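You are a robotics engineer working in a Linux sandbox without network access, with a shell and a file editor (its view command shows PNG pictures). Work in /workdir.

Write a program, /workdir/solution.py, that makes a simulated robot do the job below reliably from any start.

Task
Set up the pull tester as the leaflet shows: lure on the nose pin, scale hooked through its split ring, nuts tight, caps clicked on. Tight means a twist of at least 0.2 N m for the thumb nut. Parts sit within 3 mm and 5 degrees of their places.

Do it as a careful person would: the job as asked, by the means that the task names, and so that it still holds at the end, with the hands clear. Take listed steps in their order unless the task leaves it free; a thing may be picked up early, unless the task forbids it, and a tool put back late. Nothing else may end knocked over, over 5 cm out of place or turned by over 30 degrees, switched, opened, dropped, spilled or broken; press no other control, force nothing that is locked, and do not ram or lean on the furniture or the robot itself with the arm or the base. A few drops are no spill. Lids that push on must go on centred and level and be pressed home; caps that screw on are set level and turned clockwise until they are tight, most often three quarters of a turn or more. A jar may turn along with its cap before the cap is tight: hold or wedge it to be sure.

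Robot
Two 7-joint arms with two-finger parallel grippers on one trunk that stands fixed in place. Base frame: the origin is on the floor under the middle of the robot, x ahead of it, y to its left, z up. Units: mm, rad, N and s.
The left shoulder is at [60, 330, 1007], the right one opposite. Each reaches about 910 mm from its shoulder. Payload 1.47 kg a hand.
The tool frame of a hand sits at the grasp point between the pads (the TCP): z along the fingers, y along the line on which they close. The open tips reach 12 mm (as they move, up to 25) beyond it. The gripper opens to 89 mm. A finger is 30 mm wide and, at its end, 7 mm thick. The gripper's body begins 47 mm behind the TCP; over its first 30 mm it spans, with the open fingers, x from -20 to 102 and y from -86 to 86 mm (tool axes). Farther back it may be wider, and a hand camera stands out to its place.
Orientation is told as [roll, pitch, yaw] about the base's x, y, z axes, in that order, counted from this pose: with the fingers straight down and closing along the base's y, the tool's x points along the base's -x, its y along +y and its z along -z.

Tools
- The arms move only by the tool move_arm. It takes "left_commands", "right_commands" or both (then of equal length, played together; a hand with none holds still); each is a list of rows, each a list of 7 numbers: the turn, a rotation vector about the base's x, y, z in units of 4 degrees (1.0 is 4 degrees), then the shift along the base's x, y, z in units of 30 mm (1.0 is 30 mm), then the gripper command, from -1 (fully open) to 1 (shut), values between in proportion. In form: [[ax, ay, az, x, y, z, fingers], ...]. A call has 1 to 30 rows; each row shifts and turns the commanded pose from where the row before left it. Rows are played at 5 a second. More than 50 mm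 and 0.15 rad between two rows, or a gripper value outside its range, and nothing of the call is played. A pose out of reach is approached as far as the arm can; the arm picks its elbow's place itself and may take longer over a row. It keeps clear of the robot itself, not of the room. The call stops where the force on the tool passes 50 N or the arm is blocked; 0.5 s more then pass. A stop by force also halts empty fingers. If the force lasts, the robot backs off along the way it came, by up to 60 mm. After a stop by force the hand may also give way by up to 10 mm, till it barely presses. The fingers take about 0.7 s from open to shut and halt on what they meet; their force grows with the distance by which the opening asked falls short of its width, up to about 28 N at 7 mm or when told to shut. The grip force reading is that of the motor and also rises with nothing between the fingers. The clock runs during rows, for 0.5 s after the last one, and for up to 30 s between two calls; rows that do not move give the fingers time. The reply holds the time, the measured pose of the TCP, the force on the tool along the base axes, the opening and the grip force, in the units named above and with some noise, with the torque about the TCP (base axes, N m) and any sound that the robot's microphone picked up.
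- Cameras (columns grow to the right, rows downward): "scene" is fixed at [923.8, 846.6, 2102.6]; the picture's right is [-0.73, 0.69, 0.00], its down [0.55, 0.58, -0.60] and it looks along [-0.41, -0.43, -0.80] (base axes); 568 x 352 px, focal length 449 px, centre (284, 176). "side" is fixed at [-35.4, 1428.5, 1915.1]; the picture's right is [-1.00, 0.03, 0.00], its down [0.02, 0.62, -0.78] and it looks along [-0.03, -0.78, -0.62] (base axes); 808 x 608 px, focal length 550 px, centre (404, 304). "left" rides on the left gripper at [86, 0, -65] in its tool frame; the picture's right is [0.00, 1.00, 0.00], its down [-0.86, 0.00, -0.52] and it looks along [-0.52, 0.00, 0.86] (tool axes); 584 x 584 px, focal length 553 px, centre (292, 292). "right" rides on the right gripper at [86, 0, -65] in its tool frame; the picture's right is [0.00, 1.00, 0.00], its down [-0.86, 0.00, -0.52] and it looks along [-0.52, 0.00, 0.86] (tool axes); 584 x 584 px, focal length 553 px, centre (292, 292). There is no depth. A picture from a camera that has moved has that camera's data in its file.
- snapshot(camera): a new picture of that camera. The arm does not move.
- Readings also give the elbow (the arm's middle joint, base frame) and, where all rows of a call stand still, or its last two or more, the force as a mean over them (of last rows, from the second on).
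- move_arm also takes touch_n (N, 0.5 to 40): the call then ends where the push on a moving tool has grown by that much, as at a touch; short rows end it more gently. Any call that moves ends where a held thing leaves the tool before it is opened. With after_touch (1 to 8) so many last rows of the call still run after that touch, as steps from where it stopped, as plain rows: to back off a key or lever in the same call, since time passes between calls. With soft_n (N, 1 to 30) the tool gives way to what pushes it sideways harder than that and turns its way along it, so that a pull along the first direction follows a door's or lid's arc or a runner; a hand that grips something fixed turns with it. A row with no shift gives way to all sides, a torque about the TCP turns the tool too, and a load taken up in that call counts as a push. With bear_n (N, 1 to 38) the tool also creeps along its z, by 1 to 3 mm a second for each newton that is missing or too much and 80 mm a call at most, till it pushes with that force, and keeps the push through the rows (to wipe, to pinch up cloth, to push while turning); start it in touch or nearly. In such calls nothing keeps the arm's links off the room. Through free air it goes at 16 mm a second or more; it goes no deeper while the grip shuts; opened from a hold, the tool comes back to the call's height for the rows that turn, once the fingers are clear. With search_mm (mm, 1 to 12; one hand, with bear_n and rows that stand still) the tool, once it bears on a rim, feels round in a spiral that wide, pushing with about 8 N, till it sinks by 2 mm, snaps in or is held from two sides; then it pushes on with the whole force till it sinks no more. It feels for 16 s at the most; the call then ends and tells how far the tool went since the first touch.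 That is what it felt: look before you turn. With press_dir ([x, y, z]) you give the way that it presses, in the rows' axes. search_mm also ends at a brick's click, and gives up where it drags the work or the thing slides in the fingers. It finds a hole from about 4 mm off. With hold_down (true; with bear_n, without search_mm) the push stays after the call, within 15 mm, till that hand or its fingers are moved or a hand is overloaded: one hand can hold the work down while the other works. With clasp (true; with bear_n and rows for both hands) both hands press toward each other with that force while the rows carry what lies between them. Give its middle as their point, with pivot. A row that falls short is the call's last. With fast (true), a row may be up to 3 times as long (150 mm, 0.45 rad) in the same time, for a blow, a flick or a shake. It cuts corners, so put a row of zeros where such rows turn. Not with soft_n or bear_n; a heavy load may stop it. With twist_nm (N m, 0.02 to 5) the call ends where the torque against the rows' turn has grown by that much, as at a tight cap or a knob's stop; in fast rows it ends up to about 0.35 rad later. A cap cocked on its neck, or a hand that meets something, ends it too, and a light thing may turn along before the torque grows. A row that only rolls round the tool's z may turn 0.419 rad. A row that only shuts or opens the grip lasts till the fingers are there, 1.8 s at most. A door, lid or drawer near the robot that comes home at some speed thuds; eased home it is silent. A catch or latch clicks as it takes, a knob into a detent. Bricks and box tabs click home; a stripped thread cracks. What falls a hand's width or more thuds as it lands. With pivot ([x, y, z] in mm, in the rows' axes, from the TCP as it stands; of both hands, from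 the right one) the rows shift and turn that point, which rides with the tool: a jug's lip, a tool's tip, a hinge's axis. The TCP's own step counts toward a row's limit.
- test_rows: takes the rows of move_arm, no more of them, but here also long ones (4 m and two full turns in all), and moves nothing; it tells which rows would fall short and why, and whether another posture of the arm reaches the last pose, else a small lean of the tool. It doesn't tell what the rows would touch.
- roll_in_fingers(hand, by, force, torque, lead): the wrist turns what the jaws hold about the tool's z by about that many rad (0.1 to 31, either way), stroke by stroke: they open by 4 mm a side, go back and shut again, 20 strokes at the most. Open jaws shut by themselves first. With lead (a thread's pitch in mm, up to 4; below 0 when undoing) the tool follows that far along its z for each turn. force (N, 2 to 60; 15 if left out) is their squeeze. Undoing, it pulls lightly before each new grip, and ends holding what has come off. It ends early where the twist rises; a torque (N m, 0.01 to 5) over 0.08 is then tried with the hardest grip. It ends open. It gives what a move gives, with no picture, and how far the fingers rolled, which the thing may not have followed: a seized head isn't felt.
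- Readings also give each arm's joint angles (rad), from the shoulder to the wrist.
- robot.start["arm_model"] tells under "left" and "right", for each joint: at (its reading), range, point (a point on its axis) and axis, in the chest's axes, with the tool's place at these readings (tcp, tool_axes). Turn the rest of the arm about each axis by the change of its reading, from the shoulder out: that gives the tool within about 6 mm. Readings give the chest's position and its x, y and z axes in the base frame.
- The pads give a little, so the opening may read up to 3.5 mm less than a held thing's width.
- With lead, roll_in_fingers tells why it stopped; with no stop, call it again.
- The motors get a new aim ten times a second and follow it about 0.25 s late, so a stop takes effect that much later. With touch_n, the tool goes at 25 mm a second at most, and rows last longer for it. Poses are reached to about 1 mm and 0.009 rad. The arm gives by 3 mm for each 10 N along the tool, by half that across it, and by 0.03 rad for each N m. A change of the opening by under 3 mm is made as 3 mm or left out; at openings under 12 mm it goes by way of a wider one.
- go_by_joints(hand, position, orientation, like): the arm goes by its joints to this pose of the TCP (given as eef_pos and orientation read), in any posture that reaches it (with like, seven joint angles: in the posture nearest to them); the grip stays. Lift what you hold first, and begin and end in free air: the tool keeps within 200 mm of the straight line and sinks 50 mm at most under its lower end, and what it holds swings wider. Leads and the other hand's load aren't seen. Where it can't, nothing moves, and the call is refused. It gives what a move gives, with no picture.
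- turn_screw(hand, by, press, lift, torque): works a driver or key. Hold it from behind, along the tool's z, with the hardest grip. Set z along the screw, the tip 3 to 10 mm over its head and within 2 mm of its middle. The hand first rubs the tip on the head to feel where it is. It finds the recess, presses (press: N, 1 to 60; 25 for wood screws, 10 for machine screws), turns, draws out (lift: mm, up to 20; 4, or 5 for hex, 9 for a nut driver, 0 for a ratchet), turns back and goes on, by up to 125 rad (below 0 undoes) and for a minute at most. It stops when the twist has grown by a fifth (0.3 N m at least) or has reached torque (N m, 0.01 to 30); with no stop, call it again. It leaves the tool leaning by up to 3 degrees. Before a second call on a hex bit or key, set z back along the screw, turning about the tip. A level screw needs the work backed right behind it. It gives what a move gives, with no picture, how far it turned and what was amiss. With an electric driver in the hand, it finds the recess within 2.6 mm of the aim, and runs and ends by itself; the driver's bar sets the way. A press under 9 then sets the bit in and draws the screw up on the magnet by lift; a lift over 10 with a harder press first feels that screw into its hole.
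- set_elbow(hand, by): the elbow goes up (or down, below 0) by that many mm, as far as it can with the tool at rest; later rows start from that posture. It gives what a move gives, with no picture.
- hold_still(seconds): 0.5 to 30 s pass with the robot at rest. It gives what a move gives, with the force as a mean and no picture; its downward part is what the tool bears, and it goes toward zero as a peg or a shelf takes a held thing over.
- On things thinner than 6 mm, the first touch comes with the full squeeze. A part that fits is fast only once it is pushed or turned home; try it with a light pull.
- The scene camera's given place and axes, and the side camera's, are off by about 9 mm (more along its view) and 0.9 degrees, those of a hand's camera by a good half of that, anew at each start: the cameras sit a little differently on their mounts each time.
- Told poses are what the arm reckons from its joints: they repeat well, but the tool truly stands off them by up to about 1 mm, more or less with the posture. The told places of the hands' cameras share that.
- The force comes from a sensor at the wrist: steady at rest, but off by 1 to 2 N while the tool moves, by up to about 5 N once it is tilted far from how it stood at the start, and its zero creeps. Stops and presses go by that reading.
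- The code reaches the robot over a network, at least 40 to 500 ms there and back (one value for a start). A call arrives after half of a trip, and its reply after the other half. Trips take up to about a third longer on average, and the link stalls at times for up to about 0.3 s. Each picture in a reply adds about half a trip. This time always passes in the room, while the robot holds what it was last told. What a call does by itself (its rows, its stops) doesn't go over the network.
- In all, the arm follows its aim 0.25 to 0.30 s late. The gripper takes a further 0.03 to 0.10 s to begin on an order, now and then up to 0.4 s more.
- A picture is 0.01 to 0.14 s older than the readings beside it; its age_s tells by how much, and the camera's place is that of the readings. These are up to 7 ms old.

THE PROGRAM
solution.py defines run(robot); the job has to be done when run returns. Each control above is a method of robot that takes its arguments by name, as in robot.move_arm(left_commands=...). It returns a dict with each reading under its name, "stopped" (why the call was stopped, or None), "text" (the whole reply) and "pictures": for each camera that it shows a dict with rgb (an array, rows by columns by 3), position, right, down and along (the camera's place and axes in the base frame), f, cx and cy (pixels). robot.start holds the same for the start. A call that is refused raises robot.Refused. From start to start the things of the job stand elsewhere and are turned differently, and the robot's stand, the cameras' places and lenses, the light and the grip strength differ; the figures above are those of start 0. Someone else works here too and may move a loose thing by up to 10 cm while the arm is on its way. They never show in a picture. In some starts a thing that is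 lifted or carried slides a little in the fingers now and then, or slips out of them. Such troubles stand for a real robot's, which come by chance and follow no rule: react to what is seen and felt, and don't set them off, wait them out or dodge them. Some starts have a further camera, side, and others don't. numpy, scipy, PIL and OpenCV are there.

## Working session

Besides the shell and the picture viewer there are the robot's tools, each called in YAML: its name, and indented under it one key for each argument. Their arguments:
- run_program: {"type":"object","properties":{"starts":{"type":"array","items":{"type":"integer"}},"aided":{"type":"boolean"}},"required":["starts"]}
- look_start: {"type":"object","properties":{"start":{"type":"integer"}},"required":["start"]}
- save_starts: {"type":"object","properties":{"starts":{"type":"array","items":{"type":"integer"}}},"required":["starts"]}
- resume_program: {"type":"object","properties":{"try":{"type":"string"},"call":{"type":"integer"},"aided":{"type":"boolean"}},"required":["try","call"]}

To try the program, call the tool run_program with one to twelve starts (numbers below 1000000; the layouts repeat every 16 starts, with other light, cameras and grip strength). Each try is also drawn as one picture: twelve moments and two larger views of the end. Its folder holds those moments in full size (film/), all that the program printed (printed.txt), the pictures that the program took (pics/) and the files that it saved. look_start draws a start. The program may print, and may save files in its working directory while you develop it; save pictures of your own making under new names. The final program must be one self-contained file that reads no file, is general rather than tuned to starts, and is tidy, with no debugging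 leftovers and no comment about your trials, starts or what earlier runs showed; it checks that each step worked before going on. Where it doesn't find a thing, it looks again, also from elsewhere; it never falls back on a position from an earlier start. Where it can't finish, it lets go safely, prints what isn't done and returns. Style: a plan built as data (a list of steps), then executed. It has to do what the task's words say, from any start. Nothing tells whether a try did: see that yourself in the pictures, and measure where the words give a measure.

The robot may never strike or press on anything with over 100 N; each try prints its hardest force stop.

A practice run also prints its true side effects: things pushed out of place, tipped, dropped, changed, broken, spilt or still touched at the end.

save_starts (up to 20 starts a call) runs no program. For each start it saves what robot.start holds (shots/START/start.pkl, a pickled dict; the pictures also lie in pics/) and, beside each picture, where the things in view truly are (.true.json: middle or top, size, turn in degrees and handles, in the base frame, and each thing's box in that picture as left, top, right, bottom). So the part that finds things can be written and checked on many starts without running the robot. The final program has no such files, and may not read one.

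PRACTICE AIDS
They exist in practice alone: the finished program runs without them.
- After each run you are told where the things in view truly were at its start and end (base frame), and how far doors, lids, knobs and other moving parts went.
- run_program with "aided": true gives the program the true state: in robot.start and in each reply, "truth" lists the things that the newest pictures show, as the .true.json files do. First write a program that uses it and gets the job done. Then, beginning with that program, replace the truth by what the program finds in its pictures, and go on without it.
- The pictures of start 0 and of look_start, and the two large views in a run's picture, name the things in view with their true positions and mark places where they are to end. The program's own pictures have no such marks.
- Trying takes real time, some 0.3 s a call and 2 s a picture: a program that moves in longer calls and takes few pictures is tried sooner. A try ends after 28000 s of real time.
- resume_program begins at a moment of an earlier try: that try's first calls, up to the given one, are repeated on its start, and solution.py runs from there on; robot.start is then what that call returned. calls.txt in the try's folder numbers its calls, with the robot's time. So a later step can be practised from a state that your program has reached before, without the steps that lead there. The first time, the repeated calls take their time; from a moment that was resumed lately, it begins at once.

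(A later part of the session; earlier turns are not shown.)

```bash
cd /workdir; cat src/f_plan.py; cat dev/hooks.py
```

```text
# ---------------------------------------------------------------------------
# Choosing views, grasps and places to set a part down between two grasps
# ---------------------------------------------------------------------------

SLACK = 4.5     # between an open finger and the part
FOCUSES = [(580, 0), (470, 0), (520, 200), (520, -200)]     # about which parts are set down on their way
TIGHT = 0.21    # N m
PITCH = 1.0     # of the studs' thread


def facing(eyes, target, ups):
    """The poses of the tool for which the camera looks from each eye at the target."""
    along = unit(target - eyes)
    right = unit(np.cross(along, ups))
    return pose(eyes, np.stack([right, np.cross(along, right), along], -1)) @ inv(CAMERA)


def choose_view(arms, target, distance, ground, in_the_way, taken, rolled):
    """An arm and a pose from which it sees the target, well apart from the views already taken.

    `rolled` is the weight of having the camera turned differently about its own axis too."""
    far, slant, heading, roll = (a.ravel() for a in np.meshgrid(
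        (1, 1.2, 1.5, 2), (0.2, 0.45, 0.7), np.arange(12) * PI / 6, np.arange(8) * PI / 4))
    rays = np.column_stack([np.sin(slant) * np.cos(heading), np.sin(slant) * np.sin(heading), np.cos(slant)])
    tools = facing(target + distance * far[:, None] * rays, target, rot(roll[:, None] * EZ) @ EX)
    points = apply(tools, hand_outline())
    free = (tools[:, 2, 2] < -math.cos(STEEPEST)) & (ground.gap(points, 20) > 20)
    free &= points[..., 2].min(1) > ground.table + 95
    sight = target + rays[:, None] * np.arange(15, 200, 6)[:, None]
    costs = 3 * far + 2 * np.abs(slant - 0.47) + 3 * (in_the_way.gap(sight) < 0) + np.where(free, 0, np.inf)
    for view in taken:
        costs += 4 * np.maximum(1 - np.arccos(np.clip(rays @ unit(view.eye - target), -1, 1)) / 0.9, 0)
        costs += rolled * np.maximum(tools[:, :3, 1] @ view.tool[:3, 1], 0)
    costs = np.array([costs + arm.strain(tools) + 1.5 * arm.parked
                      + 0.6 * np.abs(arm.joints(tools)[0] - arm.read('joint angles')).max(1) for arm in arms])
    which, best = np.unravel_index(costs.argmin(), costs.shape)
    if np.isinf(costs[which, best]):
        raise Setback('no hand can look there')
    return arms[which], tools[best]


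@functools.cache
class Grasps:
    """The ways to grip a kind of part: the tool's pose in the part's frame, the width, where the pads bear, a cost."""

    def __init__(self, kind):
        found = [grasp for hold in kind.holds for grasp in self.around(kind, *hold)]
        self.T, self.width, self.spot, self.cost = map(np.array, zip(*found))

    @staticmethod
    def around(kind, axis, width, centre, half):
        face = np.unique(np.array(list(itertools.product(np.linspace(-1, 1, 7), repeat=3))) * half, axis=0)
        boxes = np.sort(hand_boxes(width + 1, width + 2 * SLACK), axis=-1)
        cloud = thinned(kind.shape.cloud, 5) - centre
        asides = (-10, -5, 0, 5, 10) if kind.round else (-10, 0, 10)
        for y, angle in itertools.product((axis, -axis), np.arange(36) * PI / 18):
            z = rot(angle * axis) @ np.roll(axis, 1)
            R = np.stack([np.cross(y, z), y, z], 1)
            spots, body = face @ R, cloud @ R
            reaches = [(spots[:, 2].min() + depth, asides, 3) for depth in (3.2, 5, 7.5, 11, 16, 24)]
            if kind.sheet and abs(z[0]) > 0.7:      # where it lies flat, the pads' corners go down to its underside
                reaches += [((kind.sheet / 2 - 0.4 - 15 * abs(R[0, 0])) / abs(z[0]) - aside * R[0, 0] / z[0], [aside], 1.4)
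                            for aside in (-16, -12, 0, 12, 16)]
            for tip, xs, least in reaches:
                origins = np.outer(xs, EX) + (tip - fingertip(width)) * EZ
                near = body[(np.abs(body[:, 1]) > width / 2) | (body[:, 2] < origins[0, 2] - 45), None]
                for origin in origins if tip < spots[:, 2].max() + 8 else ():
                    inset = np.minimum(15 - np.abs(spots[:, 0] - origin[0]), tip - spots[:, 2])
                    in_the_way = ((near - origin > boxes[..., 0]) & (near - origin < boxes[..., 1])).all(-1)
                    if inset.max() > least and not in_the_way.any():
                        touched = face[inset > 0] + centre
                        spot = touched.mean(0)
                        cost = 6 / inset.max() + 4 / (2 + norm(touched.std(0))) + norm(spot - kind.middle) / 60
                        yield pose(centre + R @ origin, R), width, spot, cost


def approach(T):
    """The way along which the open fingers leave a part: as near to straight up as their planes allow."""
    return unit(EZ - T[2, 1] * T[:3, 1])


def rate_tools(arms, tools, widths, ground, rise):
    """A cost for each arm and each pose of the tool; infinite where it can't get there, or rise from there."""
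    costs = np.where(tools[:, 2, 2] < -math.cos(STEEPEST), 3 * (1 + tools[:, 2, 2]), np.inf)
    for width in np.unique(widths):
        ends, body = hand_points(width, width + 2 * SLACK)
        checks = ((hand_outline(width, width + 2 * SLACK), 0, 0.2, 0.2), (ends, 2, 0.2, 3), (body, 8, 4, 10))
        for points, grow, least, ample in checks:
            left = np.flatnonzero(np.isfinite(costs) & (widths == width))
            for some in np.array_split(left, 1 + len(left) * len(points) // 50000):
                gap = ground.gap(apply(tools[some], points), grow)
                costs[some] += np.where(gap > least, np.maximum(1 - gap / ample, 0) + 6 * (gap < 1.2), np.inf)
    left, costs = np.isfinite(costs), np.tile(costs, (len(arms), 1))
    costs[:, left] += [np.maximum(arm.strain(tools[left]), arm.strain(shifted(tools[left], rise * EZ))) for arm in arms]
    return costs


class Station:
    """A pose of a part, and what it costs each arm to have each grasp on it there.

    With `askew`, the pads may also meet the part at so slight an angle that it rolls into line as they shut."""

    def __init__(self, arms, kind, T, ground, rise=25, askew=(0,)):
        grasps = Grasps(kind)
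        spins, angles = np.repeat(kind.spins, len(askew), axis=0), np.tile(askew, len(kind.spins))
        tools = np.array([T @ spin @ turned(grasps.T, angle * grasps.T[:, :3, 0], grasps.spot) if angle
                          else T @ spin @ grasps.T for spin, angle in zip(spins, angles)])
        costs = rate_tools(arms, tools.reshape(-1, 4, 4), np.tile(grasps.width, len(tools)), ground, rise)
        costs = costs.reshape(len(arms), len(tools), -1) + 20 * np.abs(angles)[:, None]
        costs += 2 * np.abs(tools[..., 2, 1]) * kind.round
        best = costs.argmin(1)
        self.costs, self.poses = costs.min(1), T @ spins[best]
        self.tools = np.float32(tools[best, np.arange(len(grasps.T))])


def free_places(kind, R, room, ground, focus):
    """Poses with this tilt on flat, empty spots near the focus."""
    grid = Grid((570, 0), (130, 300), 10.0)
    spots = grid.points(0).reshape(-1, 3)
    for yaw in np.arange(0, 2 * PI, 2 * PI if kind.round and abs(R[2, 2]) > 0.9 else PI / 6):
        poses = pose(spots - rot(yaw * EZ) @ R @ kind.middle, rot(yaw * EZ) @ R)
        space = ground.space(room)[ground.index(apply(poses, kind.shape.skin))].min(1)
        merit = np.minimum(space, 40) - np.abs(spots[:, 1] - focus[1]) / 8 - np.maximum(spots[:, 0] - focus[0], 0) / 4
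        merit[space < 10] = -np.inf
        if np.isfinite(merit.max()):
            yield ground.drop(kind.shape.hull, poses[merit.argmax()], 0)


def stopovers(arms, kind, room, ground, focus):
    """(station where the part is let go, station where it then lies, cost) for each way to set it down."""
    for i, rest in enumerate(kind.rests):
        size = np.ptp(kind.shape.hull @ rest.T, axis=0)
        for T in free_places(kind, rest, room, ground, focus):
            lying = Station(arms, kind, T, ground)
            yield lying, lying, 3 + 0.5 * size[2] / size[:2].min()
            for lean in (lean for index, lean in kind.rolls if index == i):
                leaning = ground.drop(kind.shape.hull, turned(T, T[:3, :3] @ lean, apply(T, kind.middle)), 0)
                yield Station(arms, kind, leaning, ground), lying, 5


Carry = collections.namedtuple('Carry', 'arm grasp width start tool end last')


def plan_carry(arms, thing, goal, room, last_costs, doubts, focuses):
    """The next carry on the cheapest way to the goal, which is a Station.

    Stopovers near the focuses change the grasp or the arm."""
    kind, grasps, ground = thing.kind, Grasps(thing.kind), Ground(room.table, room.without(thing))
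    start = Station(arms, kind, thing.T, ground)
    if start.costs.min() > 2:
        start = Station(arms, kind, thing.T, ground, askew=(0, -0.12, 0.12))
    if np.isinf(start.costs.min()):
        raise Miss(f'no grasp fits the {kind.name} where it lies')
    grip, ways, onward = grasps.cost + doubts, [], [goal.costs + last_costs]
    totals, least = start.costs + grip + np.array(onward), (start.costs + grip).min() + (onward[0] + grip).min()
    for count, focus in enumerate(focuses):
        if totals.min() > least + (25 if count else 4):
            ways += stopovers(arms, kind, room, ground, focus)
            for _ in range(4):
                best = np.min(onward, axis=0) + grip
                onward = onward[:1] + [put.costs + cost + (get.costs + best).min() for put, get, cost in ways]
            totals = start.costs + grip + np.array(onward)
    stations = [goal] + [put for put, _, _ in ways]
    if np.isinf(totals.min()):
        raise Miss(f'no grasp takes the {kind.name} to its place')
    where, arm, i = np.unravel_index(totals.argmin(), totals.shape)
    return Carry(arms[arm], grasps.T[i], grasps.width[i], start.poses[arm, i], start.tools[arm, i].astype(float),
                 stations[where].poses[arm, i], where == 0)


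def rate_pushes(arms, points, grounds):
    """The cheapest way to have the ends of the shut fingers at each of these points in turn: cost, arm and tool poses."""
    lean, heading = (a.reshape(-1, 1) for a in np.meshgrid(np.arange(-4, 5) * 0.15, np.arange(24) * PI / 12))
    R = rot(heading * EZ) @ rot(lean * EY) @ DOWN
    corners = np.column_stack([-15 * np.sign(R[:, 2, 0].round(3)), 0 * lean, fingertip(0) + 0 * lean])
    tools = pose(points[:, None] - (R @ corners[..., None])[..., 0], R)
    costs = sum(rate_tools(arms, stop, np.zeros(len(R)), ground, 25) for stop, ground in zip(tools, grounds))
    which, best = np.unravel_index((costs + 0.5 * (lean[:, 0] != 0)).argmin(), costs.shape)
    return costs[which, best], arms[which], tools[:, best]


def choose_shove(arms, thing, room, random):
    """An arm, and the first and last pose of its tool, for pushing a part out into the open."""
    ground, cluttered = Ground(room.table, room.without(thing)), Ground(room.table, room.things)
    skin, cloud = apply(thing.T, thing.shape.skin), apply(thing.T, thing.shape.cloud) - thing.middle
    found = [(math.inf, None, None)]
    for way, length in itertools.product(rot(np.outer(np.arange(12) * PI / 6, EZ)) @ EX, (20, 40, 70)):
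        path = skin + np.linspace(0, length, 12)[:, None, None] * way
        met = cloud[np.abs(cloud @ np.cross(way, EZ)) < 10]
        rear = -(met @ way).min()
        line = thing.middle + (np.linspace(-22, length - 8, 12) - rear)[:, None] * way
        line[:, 2] = ground.height(line, 16).max() + 1.9
        if (line[0, 2] < thing.middle[2] + met[:, 2].max() - 1.5 and ground.gap(path, -3).min() > -2
                and room.bare[room.grid.index(path[-1])].all()):
            cost, arm, tools = rate_pushes(arms, line[[0, -1]], (cluttered, ground))
            space = min(ground.space(room)[ground.index(path[-1])].min(), 20)
            found.append((cost - space / 2 + length / 10 + rear / 4 + 3 * random.random(), arm, tools))
    cost, arm, tools = min(found, key=operator.itemgetter(0))
    if np.isinf(cost):
        raise Setback(f'the {thing.kind.name} can be neither gripped nor pushed free')
    return arm, tools


class Twister:
    """The arm and the grasp that turn the nut at this place in the least time, stroke by stroke."""

    def __init__(self, arms, place, ground):
        grasps, count = Grasps(NUT), len(NUT.spins)
        tools = ((place @ NUT.spins)[:, None] @ grasps.T).reshape(-1, 4, 4)
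        costs = rate_tools(arms, tools, np.tile(grasps.width, count), ground, 35).reshape(len(arms), count, -1)
        paces = 0.095 / np.sqrt(np.maximum(norm(grasps.T[:, :2, 2]), 0.1))
        spans = np.arange(2, 20)
        totals = np.array([np.max([np.roll(costs, i, axis=1) for i in range(span + 1)], axis=0)
                           + grasps.cost + 12 / span + 0.5 / paces for span in spans])
        if np.isinf(totals.min()):
            raise Setback('no hand can turn the nut')
        span, arm, first, i = np.unravel_index(totals.argmin(), totals.shape)
        self.arm, self.grasp, self.width, self.pace = arms[arm], grasps.T[i], grasps.width[i], paces[i]
        self.start, self.span = place @ NUT.spins[first], spans[span] * 2 * PI / count

    def tool(self, angle):
        """The tool's pose so far into a stroke."""
        return self.start @ pose(-angle / (2 * PI) * PITCH * EZ, rot(-angle * EZ)) @ self.grasp

    def angle(self):
        D = inv(self.start) @ self.arm.T @ inv(self.grasp)
        return self.span / 2 + wrap(-math.atan2(D[1, 0], D[0, 0]) - self.span / 2)

    def turn(self, to, **options):
        angles = np.linspace(self.angle(), to, 2 + int(abs(to - self.angle()) / self.pace))[1:]
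        return self.arm.play([self.tool(angle) for angle in angles], fast=bool(self.pace > 0.14), **options)

    def back(self):
        self.arm.fingers(self.width + 2 * SLACK)
        if self.turn(0):
            raise Setback('the hand met something at the nut')

    def grip(self):
        self.arm.fingers(0)
        if abs(self.arm.read('gripper_width') - self.width) > 3:
            raise Setback('the fingers did not close on the nut')

    def stroke(self, most):
        """Turns the nut till the twist has grown by `most`. Tells by what angle, and whether it was so."""
        self.grip()
        resisted, angle = self.turn(self.span, twist_nm=most), self.angle()
        self.back()
        return angle, resisted

    def twist(self):
        lever = (self.arm.T[:3, 3] - self.start[:3, 3]) / 1000
        return (self.arm.read('ft_torque') + np.cross(lever, self.arm.read('contact_force')))[2]

    def test(self):
        """The twist that the nut bears as the fingers go slowly over one of its flats."""
        idle, loaded = [], []
        for _ in range(3):
            self.arm.stay()
            idle.append(self.twist())
        self.grip()
        for angle in np.linspace(0.08, min(self.span, 0.7), 9):
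            self.turn(angle)
            loaded.append(self.twist())
            if loaded[-1] > np.mean(idle) + 2 * TIGHT:
                break
        self.back()
        return np.mean(sorted(loaded)[-2:]) - np.mean(idle)


# ===== development hooks =====
import pickle as _pk, time as _tm, sys as _sys, os as _os, traceback as _tb
np.set_printoptions(precision=2, suppress=True, linewidth=200); cv2.setNumThreads(1)
_NAMES={'lure cradle':CRADLE,'striped pike lure':LURE,'clamp bridge':BRIDGE,'pull lever':LEVER,'brass spring scale':SCALE,'grooved guard post':POST,'amber guard':GUARD,'thumb nut':NUT,'pivot cap':PIVOT_CAP,'peg cap':PEG_CAP,'pull tester bed':BED,'tester board':BOARD,'pull tester leaflet':LEAFLET}
_KINDS={k.name:k for k in _NAMES.values()}
class _D: step=None; drop=[]; log=None; n=0; t=0; truth=[]; job=None; views=[]; events=[]; depth=0; sb=0; failed=0; t0=_tm.time()
def _say(*a):
    _D.log.write('%d %.0fs %.0fc '%(_D.n,_D.t,_tm.process_time())+' '*_D.depth+' '.join(map(str,a))+'\n'); _D.log.flush()
def _cmp(th):
    h=th.shape.hull; c=apply(th.T,(h.max(0)+h.min(0))/2); L=[t for t in _D.truth if _NAMES.get(t['name']) is th.kind]
    tilt=np.degrees(np.arccos(np.clip(th.T[2,2],-1,1))); s='%s at %s tilt %.1f'%(th.kind.name,c.round(1),tilt)
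    if not L: return s
    t=min(L,key=lambda t:norm(c-t['centre'])); ax=th.T[:3,1]; dy=(np.degrees(np.arctan2(-ax[1],-ax[0]))-t['yaw']+180)%360-180
    if len(th.kind.spins) in(2,4): dy=(dy+90)%180-90
    if th.kind.sheet: tilt=min(tilt,180-tilt); t=dict(t,tilt=min(t["tilt"],180-t["tilt"]))
    if th.kind.round or t['tilt']>60: dy=0
    d=c-t['centre']; bad=norm(d)>2.2 or abs(tilt-t['tilt'])>4 or abs(dy)>3
    return s+' /%s err %s dyaw %.0f'%(t['tilt'],d.round(1),dy)+(' BAD' if bad else '')
class _Robot:
    def __init__(s,r): s.r=r; s.start=r.start; s.Refused=r.Refused
    def __getattr__(s,name):
        def f(**k):
            if _D.t>_MAXT+150 or _tm.time()-_D.t0>_MAXREAL: raise SystemError('dev: out of time')
            try: out=getattr(s.r,name)(**k)
            except s.r.Refused as e: _say('REFUSED',name,e); raise
            _D.n+=1; _D.t=out.get('time',_D.t)
            if name=='snapshot':
                _D.truth=out.get('truth') or []; _D.pic=out['pictures'][k['camera']]
            else:
                h=k.get('hand') or ('left' if 'left_commands' in k else 'right'); opt={a:b for a,b in k.items() if a in('touch_n','bear_n','twist_nm')}
                extra=' / '.join(l for l in out['text'].split('\n') if not l.startswith(('left','right','chest','time')))
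                _D.calls.write('%d %s %s %s n%d %s %s %s F%s M%s w%s %s %s\n'%(_D.n,_D.t,name[:2],h[0],len(k.get(h+'_commands',[])),opt or '',out[h+'_eef_pos'],out[h+'_orientation'],out[h+'_contact_force'],out[h+'_ft_torque'],out[h+'_gripper_width'],out[h+'_finger_force'],extra[:330])); _D.calls.flush()
                if 'bear_n' in k or any(w in extra.lower() for w in('click','thud','crack','sound','hear','micro')) or (out['stopped'] and not opt): _say('  >',extra[:260])
            return out
        return f
def _state(job):
    r=job.room
    return dict(n=_D.n,lens=[(a.lens.mount.copy(),a.lens.shift.copy(),a.lens.grey,(a.lens.matrix.copy(),a.lens.vector.copy()),a.opening) for a in job.arms],tight=set(job.fitted),fast=r and [(t.caught,t.fast) for t in r.things],
      things=r and [(t.kind.name,t.T.copy(),t.home) for t in r.things],bare=r and np.packbits(r.bare),table=r and r.table,
      parts={k:r.things.index(t) for k,t in job.parts.items() if t in r.things})
def _restore(job,s):
    for a,(m,sh,g,b,o) in zip(job.arms,s['lens']): a.lens.mount,a.lens.shift,a.lens.grey,a.opening=m.copy(),sh.copy(),g,o; a.lens.matrix,a.lens.vector=b if type(b) is tuple else (a.lens.matrix,a.lens.vector)
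    th=[Thing(_KINDS[k],T.copy()) for k,T,_ in s['things']]
    for t,(_,_,h) in zip(th,s['things']): t.home=h
    job.room=r=Room(th[0],th[1]); r.things=th; r.table=s['table']; r.bare=np.unpackbits(s['bare'])[:r.bare.size].reshape(r.bare.shape)>0
    job.parts={k:th[i] for k,i in s['parts'].items()}; job.fitted=set(s['tight'])
    for t,f in zip(th,s.get('fast',[])): t.caught,t.fast=f
def _event(what,**k):
    _pk.dump(dict(what=what,state=_state(_D.job),truth=_D.truth,**k),_D.ev); _D.ev.flush()
def _wrap(cls,name,before=None,after=None):
    f=getattr(cls,name) if cls else globals()[name]
    def g(*a,**k):
        c=before(*a,**k) if before else None
        out=f(*a,**k)
        if after: after(out,c,*a,**k)
        return out
    setattr(cls,name,g) if cls else globals().__setitem__(name,g)
def _looked(v,c,arm):
    v.n=_D.n; p=_D.pic
    _pk.dump(dict(what='view',n=_D.n,arm=arm.name,pic={k:x for k,x in p.items() if k!='rgb'},png=cv2.imencode('.png',np.ascontiguousarray(p['rgb']))[1],tool=v.told@inv(CAMERA),w=float(arm.read('gripper_width')),truth=_D.truth),_D.ev); _D.ev.flush()
def _lean(T): return np.degrees(np.arccos(np.clip(-T[2,2],-1,1)))*np.sign(T[2,0]+1e-6)
def _err(job,th,step):
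    g=job.place(step,th.T); return 'off %s %s'%((th.middle-apply(g,th.kind.middle)).round(1),np.degrees(offset(g,th.T)[3:]).round(1))
def _install():
    _wrap(Arm,'look',after=_looked)
    _wrap(Job,'survey',after=lambda o,c,j:[_say('lens',[np.r_[a.lens.mount[:3],a.lens.mount[3:]*1e3,a.lens.shift].round(1) for a in j.arms],'bed',j.room.bed.T[:3,3],'missing',[k.name for k in j.missing()])])
    _wrap(Job,'gather',before=lambda j,v,*a,**k:(j.missing() and _event('gather',views=[x.n for x in v],args=a),len(j.room.things))[1],after=lambda o,c,j,*a,**k:[_say('found',_cmp(t) if a[1:] else '%s %s'%(t.kind.name,t.middle.round()),'%.1f/%.2f'%(t.odds,t.borne)) for t in j.room.things[c:]])
    def step0(j,s): _D.step=s; _event('step',step=s.name); _say('=====',s.name)
    _wrap(Job,'carry_out',before=step0)
    _wrap(Job,'refit',before=lambda j,t,v,m,h:(_event('refit',thing=j.room.things.index(t),views=[x.n for x in v],args=(m,h)),t.middle)[1],after=lambda o,c,j,t,*a:_say('refit',_cmp(t),'moved %.1f'%norm(t.middle-c)) if o else _say('LOST',t.kind.name,c.round()))
    _wrap(Job,'refit_bed',before=lambda j,v:j.room.bed.T.copy(),after=lambda o,c,j,v:norm(offset(c,j.room.bed.T)*[1,1,1,0,0,150])>.6 and _say('bed moved',offset(c,j.room.bed.T)[[0,1,2,5]]*[1,1,1,57],'now',j.room.bed.T[:3,3]))
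    _wrap(Job,'locate',after=lambda t,c,j,s:norm(t.middle-apply(j.place(s),t.kind.middle))<20 and _say('sits?',_err(j,t,s)))
    _wrap(None,'plan_carry',before=lambda a,t,*r:_event('plan',thing=_D.job.room.things.index(t),step=_D.step.name),after=lambda c,_,a,t,*r:_say('carry',c.arm.name,'w',c.width,'lean %.0f>%.0f'%(_lean(c.tool),_lean(c.end@c.grasp)),'tip',apply(c.grasp,fingertip(c.width)*EZ).round(1),'last' if c.last else 'via %s tilt %.0f'%(c.end[:3,3].round(),np.degrees(np.arccos(np.clip(c.end[2,2],-1,1))))))
    _wrap(Twister,'__init__',after=lambda _,c,o,*a:_say('strokes',o.arm.name,'lean %.0f'%_lean(o.grasp),'span %.0f'%np.degrees(o.span),'tip',apply(o.grasp,fingertip(25)*EZ).round(1)))
    _wrap(Twister,'stroke',after=lambda o,c,t,m:(o[1] or m>.3) and _say('stroke %.2f'%m,'%.2f'%o[0],o[1]))
    _wrap(Twister,'test',after=lambda o,c,t:_say('test %.2f'%o))
    _wrap(Job,'press',before=lambda j,c,s:_say('PRESS'))
    _wrap(Job,'slide',before=lambda j,*a:_say('SLIDE'))
    _wrap(Job,'sweep',before=lambda j,*a:j.room and _say('SWEEP',[k.name for k in j.missing()]))
    _wrap(None,'choose_shove',before=lambda a,t,*r:_event('shove',thing=_D.job.room.things.index(t),step=_D.step.name),after=lambda o,c,*a:_say('SHOVE',o[0].name,'lean %.0f'%_lean(o[1][0]),o[1][:,:3,3].round().tolist()))
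    _wrap(Job,'recheck',before=lambda j,t,v:_event('recheck',thing=j.room.things.index(t),views=[x.n for x in v]),after=lambda o,c,j,t,v:t not in j.room.things and _say('FORGOT',_cmp(t)))
    rise=Job.rise
    def rise2(j,arm):
        rise(j,arm)
        if arm.held and _D.step.name in _D.drop: _D.drop.remove(_D.step.name); _say('DEV DROP'); arm.fingers(89); arm.fingers(0)
    Job.rise=rise2
    _wrap(None,'confirm',before=lambda t,v,r:(_event('confirm',thing=r.things.index(t),views=[x.n for x in t.views+[v]]),t.T.copy())[1],after=lambda o,c,t,*a:(not o or norm(t.T[:3,3]-c[:3,3])>.7) and _say('confirm',o,(t.T[:3,3]-c[:3,3]).round(1)))
    _wrap(None,'find_in_hand',before=lambda v,t,o:_event('hand',thing=_D.job.room.things.index(t),views=[v.n],step=_D.step.name))
    def load(o,c,j,arm):
        t=arm.held; d=apply(arm.grip,t.kind.middle)-apply(c,t.kind.middle); _say('load slid',d.round(1),np.degrees(rotvec(arm.grip[:3,:3]@c[:3,:3].T)).round(1),_err(j,t,_D.step))
    _wrap(Job,'check_load',before=lambda j,a:a.grip.copy(),after=load)
    init=Setback.__init__
    def sb(s,*a): _say('SETBACK',*a); _D.sb+=not isinstance(s,Slip); init(s,*a)
    Setback.__init__=sb
    loc=Job.locate
    def loc2(j,s):
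        if _D.sb>=_MAXSB: raise Impasse('dev: too many setbacks')
        if _D.t>_MAXT: raise Impasse('dev: time')
        return loc(j,s)
    Job.locate=loc2
    co=Job.carry_out
    def co2(j,s):
        outer=(_D.step,_D.sb); _D.sb=0; _D.depth+=1
        try: co(j,s)
        except Impasse as e:
            _say('FAILED',s.name,e); _D.failed+=1
            if _D.failed>=3 or s.name in('cradle','lever'): raise
        finally: _D.step,_D.sb=outer; _D.depth-=1
    Job.carry_out=co2
_run=run
def run(robot):
    _D.log=open('mylog.txt','w'); _D.calls=open('mycalls.txt','w'); _D.ev=open('events.pkl','wb'); _install()
    init=Job.__init__
    def new(s,r):
        init(s,r); _D.job=s
        if _RESUME:
            st=_pk.loads(_RESUME); _restore(s,st); _D.n=st['n']; s.survey=lambda:None
            del PLAN[:[x.name for x in PLAN].index(st['step'])]
    Job.__init__=new
    _say('cwd',_os.getcwd(),robot.start['left_eef_pos'])
    skip=_SKIP.get(round(float(robot.start['left_eef_pos'][0]),1),_SKIP.get(0,()))
    PLAN[:]=[x for x in PLAN if x.name not in skip]
    _D.drop=list(_DROP.get(round(float(robot.start['left_eef_pos'][0]),1),()))
    try: _run(_Robot(robot))
    except Exception: _say(_tb.format_exc()); raise
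    _say('END')
_RESUME=None; _MAXSB=3; _MAXT=1500; _MAXREAL=2400; _SKIP={}; _DROP={}
```

```bash
cd /workdir; cat src/c_vision.py; cat dev/rp.py dev/mk.py dev/off.py
```

```text
# ---------------------------------------------------------------------------
# Pictures, and fitting shapes to their edges
# ---------------------------------------------------------------------------

CAMERA = pose((86.3, 0, -65), np.stack([EY, -unit([0.8565, 0, 0.516]), unit([-0.516, 0, 0.8565])], 1))
TONES = np.uint8(255 * np.linspace(0, 1, 256) ** 0.65)
ROUGH = ((12, 4), (8, 2.5), (5, 1.5))       # passes of a fit: pixels searched, and pixels of scatter expected
FINE = ((4, 1.2), (3, 0.8))


class Lens:
    """What the pictures have told of one hand: how its camera sits, how far the arm stands off its readings,
    and what colour the grey board has for it."""

    def __init__(self):
        self.mount, self.shift, self.grey = np.zeros(6), np.zeros(3), None
        self.matrix, self.vector = 0.002 * np.eye(6), np.zeros(6)

    def tool(self, picture, tcp):
        """The tool's pose for a picture. The camera's told place is steadier than the last reading of the TCP,
        but off it by two fixed amounts, one of which turns with the tool."""
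        left, _, right = np.linalg.svd(np.stack([picture[key] for key in ('right', 'down', 'along')], 1))
        T = pose(picture['position'], left @ right) @ inv(CAMERA)
        rows = np.hstack([T[:3, :3], np.eye(3)])
        self.matrix += rows.T @ rows
        self.vector += rows.T @ (T[:3, 3] - tcp)
        return shifted(T, -rows @ np.linalg.solve(self.matrix, self.vector))


class View:
    """A hand camera's picture."""

    def __init__(self, picture, lens, tool, opening):
        self.told = tool @ CAMERA
        self.lens, self.own, self.hand = lens, np.zeros(6), finger_shape(round(float(opening)))
        self.f, self.centre = picture['f'], np.array([picture['cx'], picture['cy']]) - 0.5
        rgb = np.ascontiguousarray(picture['rgb'], np.uint8)
        self.size = np.array(rgb.shape[1::-1])
        self.tones = cv2.GaussianBlur(TONES[rgb], (0, 0), 0.8)
        self.small = cv2.resize(rgb, None, fx=0.5, fy=0.5, interpolation=cv2.INTER_AREA)
        self.colours = None
        self.locate()

    def locate(self):
        self.T = stepped(stepped(shifted(self.told, self.lens.shift), self.lens.mount), self.own)
        self.eye, self.back = self.T[:3, 3], inv(self.T)
        self.tool = shifted(self.told, self.lens.shift) @ inv(CAMERA)

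    def project(self, points):
        local = apply(self.back, points)
        return local[..., :2] / np.maximum(local[..., 2:], 20) * self.f + self.centre

    def inside(self, pixels, margin=0):
        return ((pixels > margin) & (pixels < self.size - 1 - margin)).all(-1)

    def hidden(self, points, things):
        hidden, rays = np.zeros(len(points), bool), unit(points - self.eye)
        for shape, T in [(self.hand, self.tool)] + [(thing.shape, thing.T) for thing in things]:
            toward = T[:3, 3] - self.eye
            near = np.flatnonzero((rays @ toward) ** 2 > toward @ toward - shape.radius ** 2)
            if len(near):
                hidden[near] |= shape.hides(-toward @ T[:3, :3], (points[near] - T[:3, 3]) @ T[:3, :3])
        return hidden

    def cover(self, solids, T, grow):
        """Where these solids lie in the small picture."""
        mask = np.zeros(self.small.shape[:2], np.uint8)
        for corners, _ in solids:
            outline = np.clip(self.project(apply(T, corners)) / 2, -4000, 4000).astype(np.int32)
            cv2.fillConvexPoly(mask, cv2.convexHull(outline), 1)
        return cv2.dilate(mask, np.ones((2 * grow + 1,) * 2, np.uint8)) > 0

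    def fingers(self, grow):
        return self.cover(self.hand.solids, self.tool, grow)


class Edges:
    """The steps in a picture's colour that lie near the edges of a thing."""

    def __init__(self, view, thing, others, reach, lying=True):
        points, tangents, weights = thing.shape.edges(apply(inv(thing.T), view.eye))
        placed = apply(thing.T, points)
        if lying:
            weights = weights * np.where(placed[:, 2] < apply(thing.T, thing.shape.hull)[:, 2].min() + 1.2, 0.15, 1)
        keep = np.flatnonzero((weights > 0) & view.inside(view.project(placed), reach + 3))
        keep = keep[~view.hidden(placed[keep], [thing] + [other for other in others if other is not thing])]
        self.view, self.thing, self.points, self.weights = view, thing, points[keep], weights[keep]
        self.pixels = view.project(placed[keep])
        along = unit(view.project(apply(thing.T, points[keep] + 0.1 * tangents[keep])) - self.pixels)
        self.normals = along[:, ::-1] * [1, -1]
        self.places = self.strengths = np.zeros((0, 4))
        if len(keep):
            self.scan(along, reach)

    def scan(self, along, reach):
        steps = np.arange(-reach - 1, reach + 1.1, 0.5)
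        lines = self.pixels[:, None] + self.normals[:, None] * steps[:, None]
        profile = sum(cv2.remap(self.view.tones, np.float32(lines + along[:, None] * aside), None,
                                cv2.INTER_CUBIC).astype(np.float32) for aside in (-1.5, 0, 1.5)) / 3
        slope = norm(profile[:, 3:] - profile[:, :-3]) / 1.5
        peaks = slope[:, 1:-1] * ((slope[:, 1:-1] > slope[:, :-2]) & (slope[:, 1:-1] >= slope[:, 2:]))
        rows, best = np.arange(len(lines))[:, None], np.argsort(-peaks, 1)[:, :4]
        before, top, after = (slope[rows, best + i] for i in range(3))
        between = np.clip((before - after) / np.minimum(before - 2 * top + after, -1e-6), -1, 1)
        self.places = steps[best + 2] + 0.25 + 0.25 * between
        strengths = np.maximum(peaks[rows, best] - 1.5, 0)
        self.strengths = strengths / (strengths + 6)

    def misses(self, scatter):
        """For each point: by how many pixels the picture's edge lies off it, and how sure that edge is."""
        moved = self.view.project(apply(self.thing.T, self.points)) - self.pixels
        misses = self.places - (moved * self.normals).sum(1)[:, None]
        fits = self.strengths * np.exp(-0.5 * (misses / scatter) ** 2)
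        total = fits.sum(1)
        return (fits * misses).sum(1) / (total + 1e-9), (fits * self.strengths).sum(1) / (total + 0.08)

    def slopes(self):
        """The points, and the pixels by which each moves across its edge for a mm along the base's axes."""
        placed, T = apply(self.thing.T, self.points), self.view.T
        local = apply(inv(T), placed)
        inward = -(self.normals * local[:, :2]).sum(1) / local[:, 2]
        return placed, np.column_stack([self.normals, inward]) * (self.view.f / local[:, 2:]) @ T[:3, :3].T


def fit(views, spreads, others, passes, axes=np.eye(3), lying=True, cameras=False):
    """Moves things till their edges lie on those of the pictures.

    spreads tells for each thing how far it may be off: mm along and rad about `axes`.
    With `cameras`, the lenses and the place of each view are corrected too."""
    blocks = dict(spreads)
    moved = {thing: np.zeros(6) for thing in spreads}
    for view in views if cameras else ():
        blocks.update({view: [0.35] * 3 + [0.001] * 3, (view.lens, 'mount'): [7] * 3 + [0.015] * 3,
                       (view.lens, 'shift'): [0.8] * 3})
        moved.update({view: view.own, (view.lens, 'mount'): view.lens.mount, (view.lens, 'shift'): view.lens.shift})
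    ends = np.cumsum([len(spread) for spread in blocks.values()])
    columns = {key: np.arange(end - len(blocks[key]), end) for key, end in zip(blocks, ends)}
    spread = np.concatenate(list(blocks.values())).astype(float)
    for reach, scatter in passes:
        found = [Edges(view, thing, others, reach, lying) for view in views for thing in spreads]
        for _ in range(3):
            matrix = np.eye(len(spread))
            vector = -np.concatenate([moved[key] for key in blocks]) / spread
            for edges in found:
                view, thing = edges.view, edges.thing
                misses, sure = edges.misses(scatter)
                points, slopes = edges.slopes()
                rows = {thing: np.hstack([slopes @ axes, np.cross(points - thing.middle, slopes) @ axes])}
                if cameras:
                    R, arms = view.T[:3, :3], points - view.eye
                    rows[view] = rows[view.lens, 'mount'] = -np.hstack([slopes @ R, np.cross(arms, slopes) @ R])
                    rows[view.lens, 'shift'] = -slopes
                used = np.concatenate([columns[key] for key in rows])
                jacobian = np.hstack(list(rows.values())) * spread[used]
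                weights = sure * edges.weights
                weights = weights / math.sqrt(1 + weights.sum() / 10) / max(0.6, scatter / 2) ** 2
                matrix[np.ix_(used, used)] += jacobian.T @ (jacobian * weights[:, None])
                vector[used] += jacobian.T @ (weights * misses)
            change = np.linalg.solve(matrix, vector) * spread
            for key in blocks:
                moved[key] += change[columns[key]]
            for thing in spreads:
                step = change[columns[thing]]
                thing.T = shifted(turned(thing.T, axes @ step[3:], thing.middle), axes @ step[:3])
            for view in views if cameras else ():
                view.locate()


def register(view, things, reach=24):
    """Turns a view till the edges of these things lie on those of its picture, however far off they were."""
    found = [Edges(view, thing, things, 3) for thing in things]
    pixels, normals, weights = (np.concatenate([getattr(edges, name) for edges in found])
                                for name in ('pixels', 'normals', 'weights'))
    if (weights > 0.5).sum() < 100:
        return
    down, right = np.gradient(np.float32(cv2.resize(view.tones, view.small.shape[1::-1])), axis=(0, 1))
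    ways, (u, v) = np.rint(np.arctan2(normals[:, 1], normals[:, 0]) * 8 / PI) % 8, (pixels / 2).astype(int).T
    score = 0
    for way in range(8):
        slope = norm(right * math.cos(way * PI / 8) + down * math.sin(way * PI / 8))
        strength, marks = slope / (slope + 8), np.zeros(slope.shape, np.float32)
        np.add.at(marks, (v, u), weights * (ways == way))
        strength = cv2.GaussianBlur(strength, (0, 0), 1.2) - cv2.GaussianBlur(strength, (0, 0), 5)
        score += cv2.matchTemplate(np.pad(strength, reach), marks, cv2.TM_CCORR)
    v, u = 2 * (np.array(np.unravel_index(score.argmax(), score.shape)) - reach) / view.f
    view.own[3:5] += (v, -u)
    view.locate()


def calibrate(views, things, passes, rounds):
    """Fits these level things and the cameras to each other, till the cameras stay as they are."""
    for _ in range(rounds):
        before = np.array([view.lens.mount for view in views])
        for view in views:
            register(view, things)
        fit(views, dict.fromkeys(things, [6, 6, 3, 1e-4, 1e-4, 0.03]), things, passes, cameras=True)
        if np.abs(before - [view.lens.mount for view in views]).max() < 0.3:
            break


def support(views, thing, others):
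    """How much of the thing's edges the pictures bear out, and how much of them should show."""
    found = [Edges(view, thing, others, 3, lying=False) for view in views]
    return (sum(edges.misses(0.7)[1] @ edges.weights for edges in found), sum(edges.weights.sum() for edges in found))
"""offline replay helpers"""
from off import *
import sol,mk,glob
exec(open('/workdir/dev/hooks.py').read().split('def _event')[0])
class Run:
    def __init__(s,run,upto=10**9):
        if isinstance(run,int): run=os.path.basename(glob.glob('/workdir/runs/%03d_*'%run)[0])
        s.V={}; s.E=[]
        for e in mk.events(run):
            if e['what']=='view':
                s.V[e['n']]=e
                if e['n']>upto: break
            else: s.E.append(e)
        if 'tool' not in next(iter(s.V.values())):
            for k,l in zip(('left','right'),s.E[-1]['state']['lens']):
                b=np.array(l[3]); W=[s.V[n] for n in sorted(s.V) if s.V[n]['arm']==k]
                R=np.array([np.stack([w['pic'][x] for x in('right','down','along')],1)@CAMERA[:3,:3].T for w in W])
                A=np.concatenate([R,np.tile(np.eye(3),(len(R),1,1))],2); x=np.linalg.lstsq(A[:len(b)].reshape(-1,6),b.ravel(),rcond=None)[0]
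                for w,r,a in zip(W,R,A): u,_,vt=np.linalg.svd(r); w['tool']=pose(w['pic']['position']-r@CAMERA[:3,3]-a@x,u@vt)
    def ev(s,what,n,i=0): return [e for e in s.E if e['what']==what and e['state']['n']==n][i]
    def job(s,e):
        class R: Refused=KeyError; start={'chest position':np.array([0,0,1006.9])}
        j=Job(R); _restore(j,e['state']); _D.truth=e['truth']; s.j=j; return j
    def view(s,n,j=None):
        e=s.V[n]; j=j or s.j; rgb=cv2.imdecode(e['png'],1)
        v=View(dict(e['pic'],rgb=rgb),j.arms[e['arm']=='right'].lens,e['tool'],e['w']); v.rgb=rgb; v.n=n; v.truth=e['truth']; return v
    def load(s,what,n,i=0):
        e=s.ev(what,n,i); j=s.job(e); V=[s.view(k) for k in e.get('views',[])]
        return e,j,V,(j.room.things[e['thing']] if 'thing' in e else None)
cmp=_cmp; D=_D
def show(ims,f='/tmp/o.png',cols=3):
    while len(ims)%cols and len(ims)>cols: ims=ims+[ims[0]*0]
    cv2.imwrite(f,np.vstack([np.hstack(ims[i:i+cols]) for i in range(0,len(ims),cols)]))
def recal(run,upto=10**9):
    """run with the current calibration; returns r, redo"""
    import t9
    r=Run(run,upto); f='/tmp/cal_%s.pkl'%run
    if not os.path.exists(f):
        j,_,_=t9.survey(r,False); pickle.dump(([a.lens for a in j.arms],j.room.table),open(f,'wb'))
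    lens,table=pickle.load(open(f,'rb'))
    def redo(what,n,i=0):
        e=r.ev(what,n,i); j=r.job(e)
        for a,l in zip(j.arms,lens): a.lens=l
        j.room.bed.T[2,3]=table+24; j.room.board.T[2,3]=table+10; j.room.table=table
        V=[r.view(k) for k in e['views']]; j.refit_bed(V); D.truth=list({(t['name'],tuple(t['centre'])):t for v in V for t in v.truth}.values())
        return e,j,V,j.room.things[e['thing']]
    return r,redo
"""mk.py [final | RUN STEP]: writes solution.py"""
import os,sys,pickle; sys.path.insert(0,'/workdir/dev'); import build
def events(run):
    f=open(f'/workdir/runs/{run}/events.pkl','rb')
    while True:
        try: yield pickle.load(f)
        except Exception: return
if __name__=='__main__':
    src=build.src
    if sys.argv[1:]!=['final']: src+=open('/workdir/dev/hooks.py').read()
    src+=os.environ.get('X','')+'\n' if os.environ.get('X') else ''
    if len(sys.argv)>2:
        e=[e for e in events(sys.argv[1]) if e['what']=='step' and e['step']==sys.argv[2]][0]; st=dict(e['state'],step=sys.argv[2])
        src+='_RESUME=%r\n'%pickle.dumps(st); print('resume at call',st['n'])
    open('/workdir/solution.py','w').write(src); compile(src,'solution.py','exec')
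import os,sys; os.environ['OMP_NUM_THREADS']='1'; os.environ['OPENBLAS_NUM_THREADS']='1'
sys.path.insert(0,'/workdir/dev'); import build
from sol import *
import pickle,time
from mont import mont
from base import rpy2R
np.set_printoptions(precision=2,suppress=True,linewidth=170); cv2.setNumThreads(1)
NAMES={'lure cradle':CRADLE,'striped pike lure':LURE,'clamp bridge':BRIDGE,'pull lever':LEVER,'brass spring scale':SCALE,'grooved guard post':POST,'amber guard':GUARD,'thumb nut':NUT,'pivot cap':PIVOT_CAP,'peg cap':PEG_CAP,'pull tester bed':BED,'tester board':BOARD,'pull tester leaflet':LEAFLET}
def bbc(k): h=k.shape.hull; return (h.max(0)+h.min(0))/2
def loadsv(f):
    L=[r for r in pickle.load(open(f,'rb')) if r['cam'] in('left','right')]
    lens={h:Lens() for h in('left','right')}; V=[]; tr={}
    for h in lens:
        B=[r['pic']['position']-apply(pose(r['read'][h+'_eef_pos'],rpy2R(r['read'][h+'_orientation'])),CAMERA[:3,3]) for r in L if r['cam']==h]
        lens[h].bias=np.median(B,0) if B else 0
    for r in L:
        h=r['cam']; v=View(r['pic'],lens[h],lens[h].bias,r['read'][h+'_gripper_width']); v.tag=r['tag']; v.side=h; v.rgb=r['pic']['rgb']; V.append(v)
        for t in r['truth'] or []: tr[t['name'],tuple(t['centre'])]=t
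    return V,lens,list(tr.values())
def truething(t):
    k=NAMES[t['name']]; R=rot(np.radians(t['yaw']+90)*EZ); th=Thing(k,pose(t['centre']-R@bbc(k),R)); th.t=t; return th
def draw(v,things,center=None,half=146,size=400,others=None,lying=True):
    im=TONES[v.rgb][...,::-1].copy(); zoom=size/2/half
    c=np.array([291.5,291.5]) if center is None else v.project(np.array(center,float))
    M=np.array([[zoom,0,zoom*(half-c[0])],[0,zoom,zoom*(half-c[1])]],float)
    out=cv2.warpAffine(im,M,(size,size),flags=cv2.INTER_CUBIC if zoom>1 else cv2.INTER_AREA)
    for th in things:
        e=Edges(v,th,others or things,3,lying)
        for uv,s in zip(e.pixels@M[:,:2].T+M[:,2],e.misses(.7)[1]): cv2.circle(out,tuple(int(x) for x in uv*16),10,(0,255,0) if s>.2 else (255,0,255),-1,cv2.LINE_AA,4)
    return out
```

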